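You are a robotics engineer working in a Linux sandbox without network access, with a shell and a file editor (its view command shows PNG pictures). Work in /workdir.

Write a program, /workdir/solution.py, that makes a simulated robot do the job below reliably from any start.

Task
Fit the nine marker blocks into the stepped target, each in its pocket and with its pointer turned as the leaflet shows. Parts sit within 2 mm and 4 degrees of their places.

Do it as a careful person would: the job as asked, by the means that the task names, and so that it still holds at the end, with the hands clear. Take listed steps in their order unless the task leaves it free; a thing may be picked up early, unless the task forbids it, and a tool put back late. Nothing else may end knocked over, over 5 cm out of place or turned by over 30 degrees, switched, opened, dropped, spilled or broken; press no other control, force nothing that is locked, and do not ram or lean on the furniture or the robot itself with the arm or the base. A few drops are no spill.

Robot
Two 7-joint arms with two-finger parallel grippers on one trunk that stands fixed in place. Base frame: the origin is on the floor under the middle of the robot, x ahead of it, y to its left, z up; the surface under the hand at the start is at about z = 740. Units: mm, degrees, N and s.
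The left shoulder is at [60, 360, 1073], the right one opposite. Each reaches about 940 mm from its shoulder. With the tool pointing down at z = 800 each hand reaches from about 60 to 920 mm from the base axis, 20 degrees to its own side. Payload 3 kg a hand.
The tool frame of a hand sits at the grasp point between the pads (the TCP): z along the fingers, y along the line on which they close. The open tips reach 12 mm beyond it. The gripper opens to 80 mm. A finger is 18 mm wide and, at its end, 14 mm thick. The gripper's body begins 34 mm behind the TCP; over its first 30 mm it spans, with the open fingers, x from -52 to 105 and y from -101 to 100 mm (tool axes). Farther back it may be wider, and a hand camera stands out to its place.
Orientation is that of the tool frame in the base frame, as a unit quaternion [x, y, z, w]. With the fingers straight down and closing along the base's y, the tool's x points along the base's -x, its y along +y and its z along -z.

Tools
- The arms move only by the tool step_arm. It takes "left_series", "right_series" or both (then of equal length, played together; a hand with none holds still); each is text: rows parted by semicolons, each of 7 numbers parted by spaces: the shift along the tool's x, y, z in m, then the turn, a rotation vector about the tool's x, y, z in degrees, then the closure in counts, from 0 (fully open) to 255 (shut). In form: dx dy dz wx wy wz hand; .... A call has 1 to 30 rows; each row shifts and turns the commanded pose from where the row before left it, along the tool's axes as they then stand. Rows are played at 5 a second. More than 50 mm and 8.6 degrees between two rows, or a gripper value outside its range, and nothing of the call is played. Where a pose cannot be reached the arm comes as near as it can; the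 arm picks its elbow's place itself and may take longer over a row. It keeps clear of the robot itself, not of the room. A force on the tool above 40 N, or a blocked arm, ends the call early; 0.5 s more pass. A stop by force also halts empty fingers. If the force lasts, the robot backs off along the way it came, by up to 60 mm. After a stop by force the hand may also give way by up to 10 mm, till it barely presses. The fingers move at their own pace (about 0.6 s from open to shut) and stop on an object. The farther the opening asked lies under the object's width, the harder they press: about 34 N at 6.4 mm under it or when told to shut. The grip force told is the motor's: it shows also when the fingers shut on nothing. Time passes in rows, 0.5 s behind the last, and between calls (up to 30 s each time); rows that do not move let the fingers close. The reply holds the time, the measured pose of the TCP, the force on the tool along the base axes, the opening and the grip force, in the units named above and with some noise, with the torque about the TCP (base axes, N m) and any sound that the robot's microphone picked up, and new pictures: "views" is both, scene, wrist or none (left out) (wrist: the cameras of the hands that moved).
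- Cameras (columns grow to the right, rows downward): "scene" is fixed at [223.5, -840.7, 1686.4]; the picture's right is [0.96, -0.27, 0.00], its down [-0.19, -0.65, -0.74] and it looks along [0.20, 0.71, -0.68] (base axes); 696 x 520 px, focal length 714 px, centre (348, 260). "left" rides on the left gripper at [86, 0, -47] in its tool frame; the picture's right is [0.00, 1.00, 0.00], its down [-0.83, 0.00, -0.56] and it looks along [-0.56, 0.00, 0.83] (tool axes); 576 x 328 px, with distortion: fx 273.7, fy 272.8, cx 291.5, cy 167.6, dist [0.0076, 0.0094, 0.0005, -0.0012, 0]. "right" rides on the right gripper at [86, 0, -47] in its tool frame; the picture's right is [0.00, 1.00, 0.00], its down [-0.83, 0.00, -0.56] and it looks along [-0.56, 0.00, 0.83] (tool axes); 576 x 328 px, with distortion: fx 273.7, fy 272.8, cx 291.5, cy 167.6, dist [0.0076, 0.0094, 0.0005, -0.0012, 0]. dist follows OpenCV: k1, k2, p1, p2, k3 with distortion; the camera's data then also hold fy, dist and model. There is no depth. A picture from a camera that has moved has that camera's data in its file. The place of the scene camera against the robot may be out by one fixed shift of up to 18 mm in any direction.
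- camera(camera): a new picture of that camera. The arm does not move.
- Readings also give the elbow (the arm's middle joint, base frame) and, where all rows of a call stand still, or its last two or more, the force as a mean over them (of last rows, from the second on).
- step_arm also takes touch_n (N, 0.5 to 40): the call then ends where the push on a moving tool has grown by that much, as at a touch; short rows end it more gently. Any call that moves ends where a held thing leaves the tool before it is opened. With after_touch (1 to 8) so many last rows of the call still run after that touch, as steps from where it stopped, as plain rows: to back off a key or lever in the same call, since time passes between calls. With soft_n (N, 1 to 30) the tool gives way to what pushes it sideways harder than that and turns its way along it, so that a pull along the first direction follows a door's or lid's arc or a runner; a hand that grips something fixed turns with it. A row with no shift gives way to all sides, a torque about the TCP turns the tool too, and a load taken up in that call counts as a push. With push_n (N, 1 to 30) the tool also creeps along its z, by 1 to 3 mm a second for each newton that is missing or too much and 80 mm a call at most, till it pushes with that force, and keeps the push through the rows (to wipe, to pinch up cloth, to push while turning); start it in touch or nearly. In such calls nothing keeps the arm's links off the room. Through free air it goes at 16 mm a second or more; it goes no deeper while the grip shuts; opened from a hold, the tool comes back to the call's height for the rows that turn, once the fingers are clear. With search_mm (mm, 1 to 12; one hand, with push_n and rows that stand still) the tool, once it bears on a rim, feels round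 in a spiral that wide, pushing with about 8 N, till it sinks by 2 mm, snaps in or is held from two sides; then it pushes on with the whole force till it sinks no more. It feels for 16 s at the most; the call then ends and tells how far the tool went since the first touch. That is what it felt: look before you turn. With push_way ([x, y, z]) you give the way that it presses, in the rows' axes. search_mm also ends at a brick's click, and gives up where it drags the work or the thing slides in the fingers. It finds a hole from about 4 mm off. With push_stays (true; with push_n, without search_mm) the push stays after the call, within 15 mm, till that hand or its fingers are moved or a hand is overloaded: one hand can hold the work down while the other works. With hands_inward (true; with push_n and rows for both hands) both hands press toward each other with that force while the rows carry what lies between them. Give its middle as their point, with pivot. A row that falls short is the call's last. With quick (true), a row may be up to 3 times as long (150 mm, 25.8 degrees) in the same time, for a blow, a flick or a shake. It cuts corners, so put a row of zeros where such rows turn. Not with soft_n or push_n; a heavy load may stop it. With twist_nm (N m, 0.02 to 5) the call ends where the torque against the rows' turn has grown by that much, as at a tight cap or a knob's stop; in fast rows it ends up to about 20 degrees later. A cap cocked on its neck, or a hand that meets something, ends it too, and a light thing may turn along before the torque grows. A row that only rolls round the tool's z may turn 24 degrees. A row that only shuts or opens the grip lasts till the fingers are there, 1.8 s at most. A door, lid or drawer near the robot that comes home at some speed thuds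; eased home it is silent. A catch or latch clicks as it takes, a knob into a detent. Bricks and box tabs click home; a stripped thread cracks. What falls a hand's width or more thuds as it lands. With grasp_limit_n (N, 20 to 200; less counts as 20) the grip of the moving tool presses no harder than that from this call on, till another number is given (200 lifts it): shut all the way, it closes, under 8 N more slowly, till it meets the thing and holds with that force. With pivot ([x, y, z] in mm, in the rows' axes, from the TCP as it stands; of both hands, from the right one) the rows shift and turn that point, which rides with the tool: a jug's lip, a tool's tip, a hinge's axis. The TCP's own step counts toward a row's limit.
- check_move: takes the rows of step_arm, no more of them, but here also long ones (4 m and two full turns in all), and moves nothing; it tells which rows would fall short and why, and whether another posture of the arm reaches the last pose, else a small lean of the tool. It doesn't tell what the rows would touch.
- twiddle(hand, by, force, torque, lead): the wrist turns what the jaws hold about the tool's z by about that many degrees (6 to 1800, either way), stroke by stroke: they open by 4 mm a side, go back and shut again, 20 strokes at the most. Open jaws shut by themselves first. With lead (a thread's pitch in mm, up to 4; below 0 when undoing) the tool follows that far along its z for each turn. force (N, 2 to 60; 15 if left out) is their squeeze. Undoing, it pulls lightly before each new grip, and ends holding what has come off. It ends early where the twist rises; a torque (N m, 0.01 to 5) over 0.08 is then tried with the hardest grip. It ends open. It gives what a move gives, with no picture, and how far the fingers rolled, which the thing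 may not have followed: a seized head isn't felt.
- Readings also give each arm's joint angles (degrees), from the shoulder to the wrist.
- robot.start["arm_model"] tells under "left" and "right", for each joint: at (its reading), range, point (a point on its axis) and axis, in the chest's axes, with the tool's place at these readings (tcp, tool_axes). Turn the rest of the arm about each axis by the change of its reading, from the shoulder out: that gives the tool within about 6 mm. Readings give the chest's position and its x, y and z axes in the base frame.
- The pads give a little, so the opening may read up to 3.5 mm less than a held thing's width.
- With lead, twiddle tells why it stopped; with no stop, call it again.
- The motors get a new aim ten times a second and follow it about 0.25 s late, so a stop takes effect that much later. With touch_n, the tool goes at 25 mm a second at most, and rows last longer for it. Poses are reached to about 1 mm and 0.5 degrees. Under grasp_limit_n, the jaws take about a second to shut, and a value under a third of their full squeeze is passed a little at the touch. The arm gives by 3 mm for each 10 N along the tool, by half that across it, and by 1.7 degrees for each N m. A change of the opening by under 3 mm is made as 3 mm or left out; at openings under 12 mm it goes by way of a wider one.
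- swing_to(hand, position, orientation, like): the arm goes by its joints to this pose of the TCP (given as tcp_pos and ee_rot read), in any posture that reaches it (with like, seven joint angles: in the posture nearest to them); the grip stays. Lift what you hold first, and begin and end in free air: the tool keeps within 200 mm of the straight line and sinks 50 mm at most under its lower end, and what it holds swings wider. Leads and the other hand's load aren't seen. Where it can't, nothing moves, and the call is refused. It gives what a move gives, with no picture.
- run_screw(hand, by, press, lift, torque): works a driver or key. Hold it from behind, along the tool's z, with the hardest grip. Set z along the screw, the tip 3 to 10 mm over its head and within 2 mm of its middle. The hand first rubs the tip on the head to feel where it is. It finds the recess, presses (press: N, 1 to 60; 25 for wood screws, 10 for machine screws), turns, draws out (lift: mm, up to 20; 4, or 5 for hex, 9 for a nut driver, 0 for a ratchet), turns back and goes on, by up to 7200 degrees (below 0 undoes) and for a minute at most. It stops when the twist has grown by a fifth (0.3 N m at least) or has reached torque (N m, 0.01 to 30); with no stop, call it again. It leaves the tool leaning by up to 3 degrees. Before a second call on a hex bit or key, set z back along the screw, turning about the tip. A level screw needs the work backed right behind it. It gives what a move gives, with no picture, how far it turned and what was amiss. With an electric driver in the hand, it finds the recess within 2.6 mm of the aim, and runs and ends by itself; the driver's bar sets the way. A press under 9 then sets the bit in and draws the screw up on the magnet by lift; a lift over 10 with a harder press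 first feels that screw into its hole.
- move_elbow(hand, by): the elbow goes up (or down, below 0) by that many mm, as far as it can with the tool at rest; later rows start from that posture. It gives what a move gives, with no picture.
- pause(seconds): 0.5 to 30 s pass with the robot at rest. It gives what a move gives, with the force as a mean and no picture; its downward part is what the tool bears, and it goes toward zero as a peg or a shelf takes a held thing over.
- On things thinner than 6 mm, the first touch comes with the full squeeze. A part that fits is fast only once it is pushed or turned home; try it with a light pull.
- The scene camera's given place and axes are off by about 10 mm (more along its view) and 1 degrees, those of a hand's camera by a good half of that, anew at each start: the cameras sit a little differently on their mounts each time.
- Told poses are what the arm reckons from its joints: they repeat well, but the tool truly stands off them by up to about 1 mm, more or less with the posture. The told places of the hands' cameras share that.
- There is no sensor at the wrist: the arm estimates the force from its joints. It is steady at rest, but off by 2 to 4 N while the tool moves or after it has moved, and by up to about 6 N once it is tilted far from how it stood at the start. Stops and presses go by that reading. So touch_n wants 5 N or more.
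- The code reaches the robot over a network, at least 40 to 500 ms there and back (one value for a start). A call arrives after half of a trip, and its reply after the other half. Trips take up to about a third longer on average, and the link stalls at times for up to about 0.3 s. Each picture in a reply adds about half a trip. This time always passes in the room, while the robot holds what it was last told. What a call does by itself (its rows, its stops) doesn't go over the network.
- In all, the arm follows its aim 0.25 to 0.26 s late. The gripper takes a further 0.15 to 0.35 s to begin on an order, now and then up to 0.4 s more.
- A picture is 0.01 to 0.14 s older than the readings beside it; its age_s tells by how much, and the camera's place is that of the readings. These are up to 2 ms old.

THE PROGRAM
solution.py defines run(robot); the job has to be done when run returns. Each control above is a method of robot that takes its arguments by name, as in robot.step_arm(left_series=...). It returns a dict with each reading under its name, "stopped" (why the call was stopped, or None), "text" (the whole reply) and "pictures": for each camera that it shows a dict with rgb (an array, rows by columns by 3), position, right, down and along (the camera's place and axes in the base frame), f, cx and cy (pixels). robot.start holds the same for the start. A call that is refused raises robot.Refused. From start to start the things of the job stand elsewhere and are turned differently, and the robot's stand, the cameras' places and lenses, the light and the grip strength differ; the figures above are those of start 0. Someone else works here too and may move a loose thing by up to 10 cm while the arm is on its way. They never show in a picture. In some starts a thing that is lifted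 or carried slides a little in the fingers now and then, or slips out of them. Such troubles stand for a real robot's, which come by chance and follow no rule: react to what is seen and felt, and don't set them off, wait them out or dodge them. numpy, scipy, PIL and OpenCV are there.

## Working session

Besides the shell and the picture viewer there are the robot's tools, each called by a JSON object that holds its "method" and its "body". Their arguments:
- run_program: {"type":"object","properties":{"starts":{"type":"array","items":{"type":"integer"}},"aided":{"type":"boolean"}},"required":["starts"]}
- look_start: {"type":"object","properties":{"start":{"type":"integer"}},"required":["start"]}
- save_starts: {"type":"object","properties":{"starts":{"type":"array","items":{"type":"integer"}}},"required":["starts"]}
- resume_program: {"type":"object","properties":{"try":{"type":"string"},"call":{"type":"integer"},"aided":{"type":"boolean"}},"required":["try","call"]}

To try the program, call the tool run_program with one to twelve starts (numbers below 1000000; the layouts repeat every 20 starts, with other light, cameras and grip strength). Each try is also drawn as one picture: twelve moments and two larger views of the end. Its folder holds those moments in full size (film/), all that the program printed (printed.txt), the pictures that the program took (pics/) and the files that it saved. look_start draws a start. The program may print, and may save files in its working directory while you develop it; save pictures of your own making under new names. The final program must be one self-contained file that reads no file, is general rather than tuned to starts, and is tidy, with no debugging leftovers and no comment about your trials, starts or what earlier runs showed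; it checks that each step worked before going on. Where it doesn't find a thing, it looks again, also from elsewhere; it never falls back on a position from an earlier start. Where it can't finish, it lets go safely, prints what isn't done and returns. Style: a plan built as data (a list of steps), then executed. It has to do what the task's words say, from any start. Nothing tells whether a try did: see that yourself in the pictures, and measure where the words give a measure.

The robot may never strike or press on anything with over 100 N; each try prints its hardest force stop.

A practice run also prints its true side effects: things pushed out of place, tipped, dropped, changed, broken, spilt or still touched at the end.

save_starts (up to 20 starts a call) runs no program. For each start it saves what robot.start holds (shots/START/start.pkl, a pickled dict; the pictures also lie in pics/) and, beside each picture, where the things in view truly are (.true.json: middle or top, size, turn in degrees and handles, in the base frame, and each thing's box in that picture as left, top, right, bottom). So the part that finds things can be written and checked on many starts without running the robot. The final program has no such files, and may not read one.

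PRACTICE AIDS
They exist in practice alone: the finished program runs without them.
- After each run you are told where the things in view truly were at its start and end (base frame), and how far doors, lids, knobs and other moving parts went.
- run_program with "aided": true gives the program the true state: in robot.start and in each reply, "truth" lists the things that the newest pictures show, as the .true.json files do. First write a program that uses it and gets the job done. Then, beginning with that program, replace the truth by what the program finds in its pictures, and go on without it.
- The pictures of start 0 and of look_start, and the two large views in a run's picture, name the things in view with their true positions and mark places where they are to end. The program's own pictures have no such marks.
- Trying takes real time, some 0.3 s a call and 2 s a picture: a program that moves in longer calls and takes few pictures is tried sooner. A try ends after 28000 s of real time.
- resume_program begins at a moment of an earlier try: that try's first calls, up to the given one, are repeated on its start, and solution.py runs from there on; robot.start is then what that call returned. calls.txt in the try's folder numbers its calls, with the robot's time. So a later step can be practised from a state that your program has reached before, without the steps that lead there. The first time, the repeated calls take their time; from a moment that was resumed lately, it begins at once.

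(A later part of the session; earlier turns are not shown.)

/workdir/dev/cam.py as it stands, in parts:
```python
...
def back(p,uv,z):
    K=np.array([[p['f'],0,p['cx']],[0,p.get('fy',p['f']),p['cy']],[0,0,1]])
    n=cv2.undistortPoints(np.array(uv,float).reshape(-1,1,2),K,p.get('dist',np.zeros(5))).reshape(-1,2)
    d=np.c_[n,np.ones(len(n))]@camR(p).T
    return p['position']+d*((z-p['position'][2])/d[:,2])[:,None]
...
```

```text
truly, at the start (base frame, mm): marker block middle [788.0, -188.0, 752.0], turned 65.0 degrees; marker block middle [796.0, 171.0, 752.0], turned 73.0 degrees; marker block middle [529.0, 218.0, 752.0], turned -38.0 degrees; marker block middle [617.0, -167.0, 752.0], turned -50.0 degrees; marker block middle [495.0, 38.0, 752.0], turned -68.0 degrees; marker block middle [780.0, 243.0, 752.0], turned 5.0 degrees; marker block middle [533.0, -144.0, 752.0], turned 87.0 degrees; marker block middle [706.0, 217.0, 752.0], turned -122.0 degrees; marker block middle [718.0, -192.0, 752.0], turned -94.0 degrees; green lead middle [549.0, -400.0, 743.0]; green plug middle [649.0, -374.0, 747.0], turned -90.0 degrees; green plug middle [649.0, -426.0, 747.0], turned -90.0 degrees; red plug middle [647.0, -479.0, 747.0], turned -90.0 degrees; red lead middle [550.0, -505.0, 743.0]; red plug middle [647.0, -531.0, 747.0], turned -90.0 degrees; marker tin middle [644.0, 347.0, 752.0], turned -95.0 degrees
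truly, at the end (base frame, mm): marker block middle [788.0, -188.0, 752.0], turned 65.0 degrees; marker block middle [796.0, 171.0, 752.0], turned 73.0 degrees; marker block middle [529.0, 218.0, 752.0], turned -38.0 degrees; marker block middle [617.0, -167.0, 752.0], turned -50.0 degrees; marker block middle [495.0, 38.0, 752.0], turned -68.0 degrees; marker block middle [780.0, 243.0, 752.0], turned 5.0 degrees; marker block middle [533.0, -144.0, 752.0], turned 87.0 degrees; marker block middle [706.0, 217.0, 752.0], turned -122.0 degrees; marker block middle [718.0, -192.0, 752.0], turned -94.0 degrees; marker tin middle [644.0, 347.0, 752.0], turned -95.0 degrees; pocket camera middle [735.0, 347.0, 754.0], turned -86.0 degrees; green plug middle [649.0, -374.0, 747.0], turned -90.0 degrees; green lead middle [549.0, -400.0, 743.0]; green plug middle [649.0, -426.0, 747.0], turned -90.0 degrees; leaflet middle [971.0, -83.0, 873.0], turned -97.0 degrees; brown mailer right inner wall middle [588.0, 437.0, 741.0], turned to 0.0 degrees (shut 90.0, open 0.0)
truly, parts that move: brown mailer right inner wall turns from 90 (shut) to 0 (open) degrees: 0 at the start, 0 to 0 on the way, 0 at the end
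y 86.0 mm and 0.0 degrees; no clear posture reaches the last pose from here)', 'truth': [{'name': 'marker block', 'centre': [788.0, -188.0, 752.0], 'size': [40.0, 40.0, 24.0], 'yaw': 65.0, 'tilt': 0, 'foot_top_z': [740.0, 764.0]}, {'name': 'marker block', 'centre': [796.0, 171.0, 752.0], 'size': [40.0, 40.0, 24.0], 'yaw': 73.0, 'tilt': 0, 'foot_top_z': [740.0, 764.0]}, {'name': 'marker block', 'centre': [529.0, 218.0, 752.0], 'size': [40.0, 40.0, 24.0], 'yaw': -38.0, 'tilt': 0, 'foot_top_z': [740.0, 764.0]}, {'name': 'marker block', 'centre': [617.0, -167.0, 752.0], 'size': [40.0, 40.0, 24.0], 'yaw': -50.0, 'tilt': 0, 'foot_top_z': [740.0, 764.0]}, {'name': 'marker block', 'centre': [495.0, 38.0, 752.0], 'size': [40.0, 40.0, 24.0], 'yaw': -68.0, 'tilt': 0, 'foot_top_z': [740.0, 764.0]}, {'name': 'marker block', 'centre': [780.0, 243.0, 752.0], 'size': [40.0, 40.0, 24.0], 'yaw': 5.0, 'tilt': 0, 'foot_top_z': [740.0, 764.0]}, {'name': 'marker block', 'centre': [533.0, -144.0, 752.0], 'size': [40.0, 40.0, 24.0], 'yaw': 87.0, 'tilt': 0, 'foot_top_z': [740.0, 764.0]}, {'name': 'marker block', 'centre': [706.0, 217.0, 752.0], 'size': [40.0, 40.0, 24.0], 'yaw': -122.0, 'tilt': 0, 'foot_top_z': [740.0, 764.0]}, {'name': 'marker block', 'centre': [718.0, -192.0, 752.0], 'size': [40.0, 40.0, 24.0], 'yaw': -94.0, 'tilt': 0, 'foot_top_z': [740.0, 764.0]}, {'name': 'marker tin', 'centre': [644.0, 347.0, 752.0], 'size': [46.0, 46.0, 24.0], 'yaw': -95.0, 'tilt': 0, 'foot_top_z': [740.0, 764.0]}, {'name': 'pocket camera', 'centre': [735.0, 347.0, 754.0], 'size': [36.0, 54.0, 28.0], 'yaw': -86.0, 'tilt': 0, 'foot_top_z': [740.0, 768.0]}, {'name': 'green plug', 'centre': [649.0, -374.0, 747.0], 'size': [17.0, 15.0, 56.0], 'yaw': -90.0, 'tilt': 90, 'foot_top_z': [740.0, 755.0]}, {'name': 'green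 lead', 'centre': [549.0, -400.0, 743.0], 'corners': [[499.0, -375.0, 742.0], [499.0, -425.0, 742.0], [623.0, -426.0, 747.0], [623.0, -374.0, 747.0]], 'top_z': 747.0}, {'name': 'green plug', 'centre': [649.0, -426.0, 747.0], 'size': [17.0, 15.0, 56.0], 'yaw': -90.0, 'tilt': 90, 'foot_top_z': [740.0, 755.0]}, {'name': 'leaflet', 'centre': [971.0, -83.0, 873.0], 'size': [420.0, 193.0, 265.0], 'yaw': -97.0, 'tilt': 0, 'foot_top_z': [740.0, 1005.0]}, {'name': 'brown mailer right inner wall', 'centre': [588.0, 437.0, 741.0], 'handles': [[588.0, 419.0, 741.0]], 'moves': 'turns', 'axis': [-1.0, 0.0, 0.0], 'pivot': [588.0, 463.0, 741.0], 'now': 0.0, 'shut_open': [90.0, 0.0]}], 'pictures': {}}

start 6: the program ran to its end; ended at 4 s after 3 calls; force stops 0; side effects: none; picture: runs/005_start6/film.png
truly, at the start (base frame, mm): marker block middle [338.0, -123.0, 752.0], turned -110.0 degrees; marker block middle [431.0, 249.0, 752.0], turned -138.0 degrees; marker block middle [543.0, -134.0, 752.0], turned 3.0 degrees; marker block middle [373.0, 49.0, 752.0], turned -87.0 degrees; marker block middle [357.0, 219.0, 752.0], turned 161.0 degrees; marker block middle [572.0, 274.0, 752.0], turned 180.0 degrees; marker block middle [442.0, -69.0, 752.0], turned -11.0 degrees; marker block middle [356.0, 151.0, 752.0], turned 73.0 degrees; marker block middle [330.0, -30.0, 752.0], turned -124.0 degrees; leaflet middle [716.0, 23.0, 873.0], turned -91.0 degrees; green plug middle [449.0, -326.0, 747.0], turned -90.0 degrees; green plug middle [449.0, -274.0, 747.0], turned -90.0 degrees; red plug middle [447.0, -379.0, 747.0], turned -90.0 degrees; red plug middle [447.0, -431.0, 747.0], turned -90.0 degrees; pocket camera middle [535.0, 446.0, 754.0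], turned -86.0 degrees; wiring chart middle [768.0, -510.0, 873.0], turned -90.0 degrees
truly, at the end (base frame, mm): marker block middle [338.0, -123.0, 752.0], turned -110.0 degrees; marker block middle [431.0, 249.0, 752.0], turned -138.0 degrees; marker block middle [543.0, -134.0, 752.0], turned 3.0 degrees; marker block middle [373.0, 49.0, 752.0], turned -87.0 degrees; marker block middle [357.0, 219.0, 752.0], turned 161.0 degrees; marker block middle [572.0, 274.0, 752.0], turned 180.0 degrees; marker block middle [442.0, -69.0, 752.0], turned -11.0 degrees; marker block middle [356.0, 151.0, 752.0], turned 73.0 degrees; marker block middle [330.0, -30.0, 752.0], turned -124.0 degrees; leaflet middle [716.0, 23.0, 873.0], turned -91.0 degrees; green plug middle [449.0, -274.0, 747.0], turned -90.0 degrees; green plug middle [449.0, -326.0, 747.0], turned -90.0 degrees; red plug middle [447.0, -379.0, 747.0], turned -90.0 degrees; pocket camera middle [535.0, 446.0, 754.0], turned -86.0 degrees
near None [446.5, 170.1, 1098.8] [446.4, -170.3, 1099.2]
far None [624.8, 169.1, 1096.1] [625.3, -170.5, 1095.6]
{'stopped': None, 'text': 'left hand would fall short: row 1, 2 (row 1: the arm is stretched; short by 89.0 mm and 0.0 degrees; no clear posture reaches the last pose from here)', 'left hand would fall short': 'row 1, 2 (row 1: the arm is stretched; short by 89.0 mm and 0.0 degrees; no clear posture reaches the last pose from here)', 'truth': [{'name': 'marker block', 'centre': [338.0, -123.0, 752.0], 'size': [40.0, 40.0, 24.0], 'yaw': -110.0, 'tilt': 0, 'foot_top_z': [740.0, 764.0]}, {'name': 'marker block', 'centre': [431.0, 249.0, 752.0], 'size': [40.0, 40.0, 24.0], 'yaw': -138.0, 'tilt': 0, 'foot_top_z': [740.0, 764.0]}, {'name': 'marker block', 'centre':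 [543.0, -134.0, 752.0], 'size': [40.0, 40.0, 24.0], 'yaw': 3.0, 'tilt': 0, 'foot_top_z': [740.0, 764.0]}, {'name': 'marker block', 'centre': [373.0, 49.0, 752.0], 'size': [40.0, 40.0, 24.0], 'yaw': -87.0, 'tilt': 0, 'foot_top_z': [740.0, 764.0]}, {'name': 'marker block', 'centre': [357.0, 219.0, 752.0], 'size': [40.0, 40.0, 24.0], 'yaw': 161.0, 'tilt': 0, 'foot_top_z': [740.0, 764.0]}, {'name': 'marker block', 'centre': [572.0, 274.0, 752.0], 'size': [40.0, 40.0, 24.0], 'yaw': 180.0, 'tilt': 0, 'foot_top_z': [740.0, 764.0]}, {'name': 'marker block', 'centre': [442.0, -69.0, 752.0], 'size': [40.0, 40.0, 24.0], 'yaw': -11.0, 'tilt': 0, 'foot_top_z': [740.0, 764.0]}, {'name': 'marker block', 'centre': [356.0, 151.0, 752.0], 'size': [40.0, 40.0, 24.0], 'yaw': 73.0, 'tilt': 0, 'foot_top_z': [740.0, 764.0]}, {'name': 'marker block', 'centre': [330.0, -30.0, 752.0], 'size': [40.0, 40.0, 24.0], 'yaw': -124.0, 'tilt': 0, 'foot_top_z': [740.0, 764.0]}, {'name': 'leaflet', 'centre': [716.0, 23.0, 873.0], 'size': [420.0, 193.0, 265.0], 'yaw': -91.0, 'tilt': 0, 'foot_top_z': [740.0, 1005.0]}, {'name': 'green plug', 'centre': [449.0, -274.0, 747.0], 'size': [17.0, 15.0, 56.0], 'yaw': -90.0, 'tilt': 90, 'foot_top_z': [740.0, 755.0]}, {'name': 'green plug', 'centre': [449.0, -326.0, 747.0], 'size': [17.0, 15.0, 56.0], 'yaw': -90.0, 'tilt': 90, 'foot_top_z': [740.0, 755.0]}, {'name': 'red plug', 'centre': [447.0, -379.0, 747.0], 'size': [15.0, 15.0, 52.0], 'yaw': -90.0, 'tilt': 90, 'foot_top_z': [740.0, 755.0]}, {'name': 'pocket camera', 'centre': [535.0, 446.0, 754.0], 'size': [36.0, 54.0, 28.0], 'yaw': -86.0, 'tilt': 0, 'foot_top_z': [740.0, 768.0]}], 'pictures': {}}

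start 7: the program ran to its end; ended at 5 s after 3 calls; force stops 0; side effects: none; picture: runs/005_start7/film.png
truly, at the start (base frame, mm): marker block middle [624.0, -182.0, 752.0], turned -84.0 degrees; marker block middle [552.0, 208.0, 752.0], turned 139.0 degrees; marker block middle [411.0, 235.0, 752.0], turned -77.0 degrees; marker block middle [453.0, -182.0, 752.0], turned -76.0 degrees; marker block middle [422.0, 91.0, 752.0], turned 32.0 degrees; marker block middle [393.0, 162.0, 752.0], turned 61.0 degrees; marker block middle [361.0, -28.0, 752.0], turned -144.0 degrees; marker block middle [446.0, -114.0, 752.0], turned -165.0 degrees; marker block middle [455.0, -257.0, 752.0], turned 62.0 degrees; marker tin middle [494.0, 347.0, 752.0], turned -95.0 degrees; pocket camera middle [585.0, 347.0, 754.0], turned -86.0 degrees; green plug middle [499.0, -374.0, 747.0], turned -90.0 degrees; brown mailer right inner wall middle [438.0, 437.0, 741.0], turned to 0.0 degrees (shut 90.0, open 0.0); brown mailer right wall top middle [438.0, 465.0, 741.0], turned to -0.0 degrees (shut 90.0, open 0.0); brown mailer right outer wall middle [438.0, 493.0, 741.0], turned to -0.0 degrees (shut 90.0, open 0.0); leaflet middle [824.0, 4.0, 873.0], turned -91.0 degrees
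truly, at the end (base frame, mm): marker block middle [624.0, -182.0, 752.0], turned -84.0 degrees; marker block middle [552.0, 208.0, 752.0], turned 139.0 degrees; marker block middle [411.0, 235.0, 752.0], turned -77.0 degrees; marker block middle [453.0, -182.0, 752.0], turned -76.0 degrees; marker block middle [422.0, 91.0, 752.0], turned 32.0 degrees; marker block middle [361.0, -28.0, 752.0], turned -144.0 degrees; marker block middle [446.0, -114.0, 752.0], turned -165.0 degrees; marker block middle [455.0, -257.0, 752.0], turned 62.0 degrees; leaflet middle [824.0, 4.0, 873.0], turned -91.0 degrees; pocket camera middle [585.0, 347.0, 754.0], turned -86.0 degrees; marker tin middle [494.0, 347.0, 752.0], turned -95.0 degrees; green plug middle [499.0, -374.0, 747.0], turned -90.0 degrees; green plug middle [499.0, -426.0, 747.0], turned -90.0 degrees
truly, parts that move: brown mailer right inner wall turns from 90 (shut) to 0 (open) degrees: 0 at the start, 0 to 0 on the way, 0 at the end; brown mailer right wall top turns from 90 (shut) to 0 (open) degrees: -0 at the start, -0 to -0 on the way, -0 at the end; brown mailer right outer wall turns from 90 (shut) to 0 (open) degrees: -0 at the start, -0 to -0 on the way, -0 at the end
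near None [447.2, 169.7, 1099.3] [446.8, -169.8, 1099.1]
far None [624.9, 170.2, 1095.0] [624.6, -170.4, 1095.8]
{'stopped': None, 'text': 'left hand would fall short: row 1, 2 (row 1: the arm is stretched; short by 87.0 mm and 0.0 degrees; no clear posture reaches the last pose from here)', 'left hand would fall short': 'row 1, 2 (row 1: the arm is stretched; short by 87.0 mm and 0.0 degrees; no clear posture reaches the last pose from here)', 'truth': [{'name': 'marker block', 'centre': [624.0, -182.0, 752.0], 'size': [40.0, 40.0, 24.0], 'yaw': -84.0, 'tilt': 0, 'foot_top_z': [740.0, 764.0]}, {'name': 'marker block', 'centre': [552.0, 208.0, 752.0], 'size': [40.0, 40.0, 24.0], 'yaw': 139.0, 'tilt': 0, 'foot_top_z': [740.0, 764.0]}, {'name': 'marker block', 'centre': [411.0, 235.0, 752.0], 'size': [40.0, 40.0, 24.0], 'yaw': -77.0, 'tilt': 0, 'foot_top_z': [740.0, 764.0]}, {'name': 'marker block', 'centre': [453.0, -182.0, 752.0], 'size': [40.0, 40.0, 24.0], 'yaw': -76.0, 'tilt': 0, 'foot_top_z': [740.0, 764.0]}, {'name': 'marker block', 'centre': [422.0, 91.0, 752.0], 'size': [40.0, 40.0, 24.0], 'yaw': 32.0, 'tilt': 0, 'foot_top_z': [740.0, 764.0]}, {'name': 'marker block', 'centre': [393.0, 162.0, 752.0], 'size': [40.0, 40.0, 24.0], 'yaw': 61.0, 'tilt': 0, 'foot_top_z': [740.0, 764.0]}, {'name': 'marker block', 'centre': [361.0, -28.0, 752.0], 'size': [40.0, 40.0, 24.0], 'yaw': -144.0, 'tilt': 0, 'foot_top_z': [740.0, 764.0]}, {'name': 'marker block', 'centre': [446.0, -114.0, 752.0], 'size': [40.0, 40.0, 24.0], 'yaw': -165.0, 'tilt': 0, 'foot_top_z': [740.0, 764.0]}, {'name': 'marker block', 'centre': [455.0, -257.0, 752.0], 'size': [40.0, 40.0, 24.0], 'yaw': 62.0, 'tilt': 0, 'foot_top_z': [740.0, 764.0]}, {'name': 'leaflet', 'centre': [824.0, 4.0, 873.0], 'size': [420.0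, 193.0, 265.0], 'yaw': -91.0, 'tilt': 0, 'foot_top_z': [740.0, 1005.0]}, {'name': 'pocket camera', 'centre': [585.0, 347.0, 754.0], 'size': [36.0, 54.0, 28.0], 'yaw': -86.0, 'tilt': 0, 'foot_top_z': [740.0, 768.0]}, {'name': 'marker tin', 'centre': [494.0, 347.0, 752.0], 'size': [46.0, 46.0, 24.0], 'yaw': -95.0, 'tilt': 0, 'foot_top_z': [740.0, 764.0]}, {'name': 'green plug', 'centre': [499.0, -374.0, 747.0], 'size': [17.0, 15.0, 56.0], 'yaw': -90.0, 'tilt': 90, 'foot_top_z': [740.0, 755.0]}, {'name': 'green plug', 'centre': [499.0, -426.0, 747.0], 'size': [17.0, 15.0, 56.0], 'yaw': -90.0, 'tilt': 90, 'foot_top_z': [740.0, 755.0]}], 'pictures': {}}

start 8: the program ran to its end; ended at 6 s after 3 calls; force stops 0; side effects: none; picture: runs/005_start8/film.png
truly, at the start (base frame, mm): marker block middle [557.0, -217.0, 752.0], turned -69.0 degrees; marker block middle [756.0, 125.0, 752.0], turned 45.0 degrees; marker block middle [510.0, -31.0, 752.0], turned -77.0 degrees; marker block middle [540.0, -287.0, 752.0], turned -102.0 degrees; marker block middle [478.0, 40.0, 752.0], turned -111.0 degrees; marker block middle [589.0, 125.0, 752.0], turned 107.0 degrees; marker block middle [508.0, 191.0, 752.0], turned 48.0 degrees; marker block middle [581.0, 186.0, 752.0], turned -93.0 degrees; marker block middle [460.0, -112.0, 752.0], turned 167.0 degrees; pocket camera middle [685.0, 296.0, 754.0], turned -86.0 degrees; marker tin middle [594.0, 297.0, 752.0], turned -95.0 degrees; brown mailer right inner wall middle [538.0, 387.0, 741.0], turned to 0.0 degrees (shut 90.0, open 0.0); green plug middle [599.0, -424.0, 747.0], turned -90.0 degrees; green lead middle [499.0, -450.0, 743.0]
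truly, at the end (base frame, mm): marker block middle [557.0, -217.0, 752.0], turned -69.0 degrees; marker block middle [756.0, 125.0, 752.0], turned 45.0 degrees; marker block middle [510.0, -31.0, 752.0], turned -77.0 degrees; marker block middle [540.0, -287.0, 752.0], turned -102.0 degrees; marker block middle [478.0, 40.0, 752.0], turned -111.0 degrees; marker block middle [589.0, 125.0, 752.0], turned 107.0 degrees; marker block middle [508.0, 191.0, 752.0], turned 48.0 degrees; marker block middle [581.0, 186.0, 752.0], turned -93.0 degrees; marker block middle [460.0, -112.0, 752.0], turned 167.0 degrees; leaflet middle [874.0, -147.0, 873.0], turned -100.0 degrees; marker tin middle [594.0, 297.0, 752.0], turned -95.0 degrees; pocket camera middle [685.0, 296.0, 754.0], turned -86.0 degrees; brown mailer right inner wall middle [538.0, 387.0, 741.0], turned to 0.0 degrees (shut 90.0, open 0.0); green plug middle [599.0, -424.0, 747.0], turned -90.0 degrees; brown mailer right wall top middle [538.0, 415.0, 741.0], turned to -0.0 degrees (shut 90.0, open 0.0)
truly, parts that move: brown mailer right inner wall turns from 90 (shut) to 0 (open) degrees: 0 at the start, 0 to 0 on the way, 0 at the end; brown mailer right wall top turns from 90 (shut) to 0 (open) degrees: -0 at the start, -0 to -0 on the way, -0 at the end
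; no clear posture reaches the last pose from here)', 'left hand would fall short': 'row 1, 2 (row 1: the arm is stretched; short by 89.0 mm and 0.0 degrees; no clear posture reaches the last pose from here)', 'truth': [{'name': 'marker block', 'centre': [557.0, -217.0, 752.0], 'size': [40.0, 40.0, 24.0], 'yaw': -69.0, 'tilt': 0, 'foot_top_z': [740.0, 764.0]}, {'name': 'marker block', 'centre': [756.0, 125.0, 752.0], 'size': [40.0, 40.0, 24.0], 'yaw': 45.0, 'tilt': 0, 'foot_top_z': [740.0, 764.0]}, {'name': 'marker block', 'centre': [510.0, -31.0, 752.0], 'size': [40.0, 40.0, 24.0], 'yaw': -77.0, 'tilt': 0, 'foot_top_z': [740.0, 764.0]}, {'name': 'marker block', 'centre': [540.0, -287.0, 752.0], 'size': [40.0, 40.0, 24.0], 'yaw': -102.0, 'tilt': 0, 'foot_top_z': [740.0, 764.0]}, {'name': 'marker block', 'centre': [478.0, 40.0, 752.0], 'size': [40.0, 40.0, 24.0], 'yaw': -111.0, 'tilt': 0, 'foot_top_z': [740.0, 764.0]}, {'name': 'marker block', 'centre': [589.0, 125.0, 752.0], 'size': [40.0, 40.0, 24.0], 'yaw': 107.0, 'tilt': 0, 'foot_top_z': [740.0, 764.0]}, {'name': 'marker block', 'centre': [508.0, 191.0, 752.0], 'size': [40.0, 40.0, 24.0], 'yaw': 48.0, 'tilt': 0, 'foot_top_z': [740.0, 764.0]}, {'name': 'marker block', 'centre': [581.0, 186.0, 752.0], 'size': [40.0, 40.0, 24.0], 'yaw': -93.0, 'tilt': 0, 'foot_top_z': [740.0, 764.0]}, {'name': 'marker block', 'centre': [460.0, -112.0, 752.0], 'size': [40.0, 40.0, 24.0], 'yaw': 167.0, 'tilt': 0, 'foot_top_z': [740.0, 764.0]}, {'name': 'leaflet', 'centre': [874.0, -147.0, 873.0], 'size': [420.0, 193.0, 265.0], 'yaw': -100.0, 'tilt': 0, 'foot_top_z': [740.0, 1005.0]}, {'name': 'marker tin', 'centre': [594.0, 297.0, 752.0], 'size': [46.0, 46.0, 24.0], 'yaw': -95.0, 'tilt': 0, 'foot_top_z': [740.0, 764.0]}, {'name': 'pocket camera',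 'centre': [685.0, 296.0, 754.0], 'size': [36.0, 54.0, 28.0], 'yaw': -86.0, 'tilt': 0, 'foot_top_z': [740.0, 768.0]}, {'name': 'brown mailer right inner wall', 'centre': [538.0, 387.0, 741.0], 'handles': [[538.0, 369.0, 741.0]], 'moves': 'turns', 'axis': [-1.0, 0.0, 0.0], 'pivot': [538.0, 412.0, 741.0], 'now': 0.0, 'shut_open': [90.0, 0.0]}, {'name': 'green plug', 'centre': [599.0, -424.0, 747.0], 'size': [17.0, 15.0, 56.0], 'yaw': -90.0, 'tilt': 90, 'foot_top_z': [740.0, 755.0]}, {'name': 'brown mailer right wall top', 'centre': [538.0, 415.0, 741.0], 'moves': 'turns', 'axis': [-1.0, 0.0, 0.0], 'pivot': [538.0, 417.0, 741.0], 'now': -0.0, 'shut_open': [90.0, 0.0]}], 'pictures': {}}

start 9: the program ran to its end; ended at 4 s after 3 calls; force stops 0; side effects: none; picture: runs/005_start9/film.png
truly, at the start (base frame, mm): marker block middle [366.0, -178.0, 752.0], turned -10.0 degrees; marker block middle [623.0, 241.0, 752.0], turned 78.0 degrees; marker block middle [455.0, -96.0, 752.0], turned -133.0 degrees; marker block middle [368.0, 11.0, 752.0], turned -174.0 degrees; marker block middle [350.0, 96.0, 752.0], turned -37.0 degrees; marker block middle [396.0, 286.0, 752.0], turned -43.0 degrees; marker block middle [528.0, -159.0, 752.0], turned 22.0 degrees; marker block middle [472.0, 255.0, 752.0], turned 16.0 degrees; marker block middle [444.0, -179.0, 752.0], turned 154.0 degrees; green plug middle [499.0, -324.0, 747.0], turned -90.0 degrees; green plug middle [499.0, -376.0, 747.0], turned -90.0 degrees; green lead middle [399.0, -350.0, 743.0]; red plug middle [497.0, -429.0, 747.0], turned -90.0 degrees; red lead middle [399.0, -455.0, 743.0]; red plug middle [497.0, -481.0, 747.0], turned -90.0 degrees; leaflet middle [804.0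, 68.0, 873.0], turned -89.0 degrees
truly, at the end (base frame, mm): marker block middle [366.0, -178.0, 752.0], turned -10.0 degrees; marker block middle [623.0, 241.0, 752.0], turned 78.0 degrees; marker block middle [455.0, -96.0, 752.0], turned -133.0 degrees; marker block middle [368.0, 11.0, 752.0], turned -174.0 degrees; marker block middle [350.0, 96.0, 752.0], turned -37.0 degrees; marker block middle [396.0, 286.0, 752.0], turned -43.0 degrees; marker block middle [528.0, -159.0, 752.0], turned 22.0 degrees; marker block middle [472.0, 255.0, 752.0], turned 16.0 degrees; marker block middle [444.0, -179.0, 752.0], turned 154.0 degrees; leaflet middle [804.0, 68.0, 873.0], turned -89.0 degrees; green plug middle [499.0, -324.0, 747.0], turned -90.0 degrees; pocket camera middle [585.0, 396.0, 754.0], turned -86.0 degrees; green plug middle [499.0, -376.0, 747.0], turned -90.0 degrees; marker tin middle [494.0, 397.0, 752.0], turned -95.0 degrees
near None [446.7, 170.6, 1099.0] [446.5, -169.6, 1099.3]
far None [625.0, 169.6, 1094.6] [625.6, -170.7, 1096.0]
{'stopped': None, 'text': 'left hand would fall short: row 1, 2 (row 1: the arm is stretched; short by 87.0 mm and 0.0 degrees; no clear posture reaches the last pose from here)', 'left hand would fall short': 'row 1, 2 (row 1: the arm is stretched; short by 87.0 mm and 0.0 degrees; no clear posture reaches the last pose from here)', 'truth': [{'name': 'marker block', 'centre': [366.0, -178.0, 752.0], 'size': [40.0, 40.0, 24.0], 'yaw': -10.0, 'tilt': 0, 'foot_top_z': [740.0, 764.0]}, {'name': 'marker block', 'centre': [623.0, 241.0, 752.0], 'size': [40.0, 40.0, 24.0], 'yaw': 78.0, 'tilt': 0, 'foot_top_z': [740.0, 764.0]}, {'name': 'marker block', 'centre': [455.0, -96.0, 752.0], 'size': [40.0, 40.0, 24.0],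 'yaw': -133.0, 'tilt': 0, 'foot_top_z': [740.0, 764.0]}, {'name': 'marker block', 'centre': [368.0, 11.0, 752.0], 'size': [40.0, 40.0, 24.0], 'yaw': -174.0, 'tilt': 0, 'foot_top_z': [740.0, 764.0]}, {'name': 'marker block', 'centre': [350.0, 96.0, 752.0], 'size': [40.0, 40.0, 24.0], 'yaw': -37.0, 'tilt': 0, 'foot_top_z': [740.0, 764.0]}, {'name': 'marker block', 'centre': [396.0, 286.0, 752.0], 'size': [40.0, 40.0, 24.0], 'yaw': -43.0, 'tilt': 0, 'foot_top_z': [740.0, 764.0]}, {'name': 'marker block', 'centre': [528.0, -159.0, 752.0], 'size': [40.0, 40.0, 24.0], 'yaw': 22.0, 'tilt': 0, 'foot_top_z': [740.0, 764.0]}, {'name': 'marker block', 'centre': [472.0, 255.0, 752.0], 'size': [40.0, 40.0, 24.0], 'yaw': 16.0, 'tilt': 0, 'foot_top_z': [740.0, 764.0]}, {'name': 'marker block', 'centre': [444.0, -179.0, 752.0], 'size': [40.0, 40.0, 24.0], 'yaw': 154.0, 'tilt': 0, 'foot_top_z': [740.0, 764.0]}, {'name': 'leaflet', 'centre': [804.0, 68.0, 873.0], 'size': [420.0, 193.0, 265.0], 'yaw': -89.0, 'tilt': 0, 'foot_top_z': [740.0, 1005.0]}, {'name': 'green plug', 'centre': [499.0, -324.0, 747.0], 'size': [17.0, 15.0, 56.0], 'yaw': -90.0, 'tilt': 90, 'foot_top_z': [740.0, 755.0]}, {'name': 'pocket camera', 'centre': [585.0, 396.0, 754.0], 'size': [36.0, 54.0, 28.0], 'yaw': -86.0, 'tilt': 0, 'foot_top_z': [740.0, 768.0]}, {'name': 'green plug', 'centre': [499.0, -376.0, 747.0], 'size': [17.0, 15.0, 56.0], 'yaw': -90.0, 'tilt': 90, 'foot_top_z': [740.0, 755.0]}, {'name': 'marker tin', 'centre': [494.0, 397.0, 752.0], 'size': [46.0, 46.0, 24.0], 'yaw': -95.0, 'tilt': 0, 'foot_top_z': [740.0, 764.0]}], 'pictures': {}}
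```

```bash
cd /workdir; sed -i '/check_move/d; /print(tag,e.last/d' solution.py
```

```text
(no output)
```

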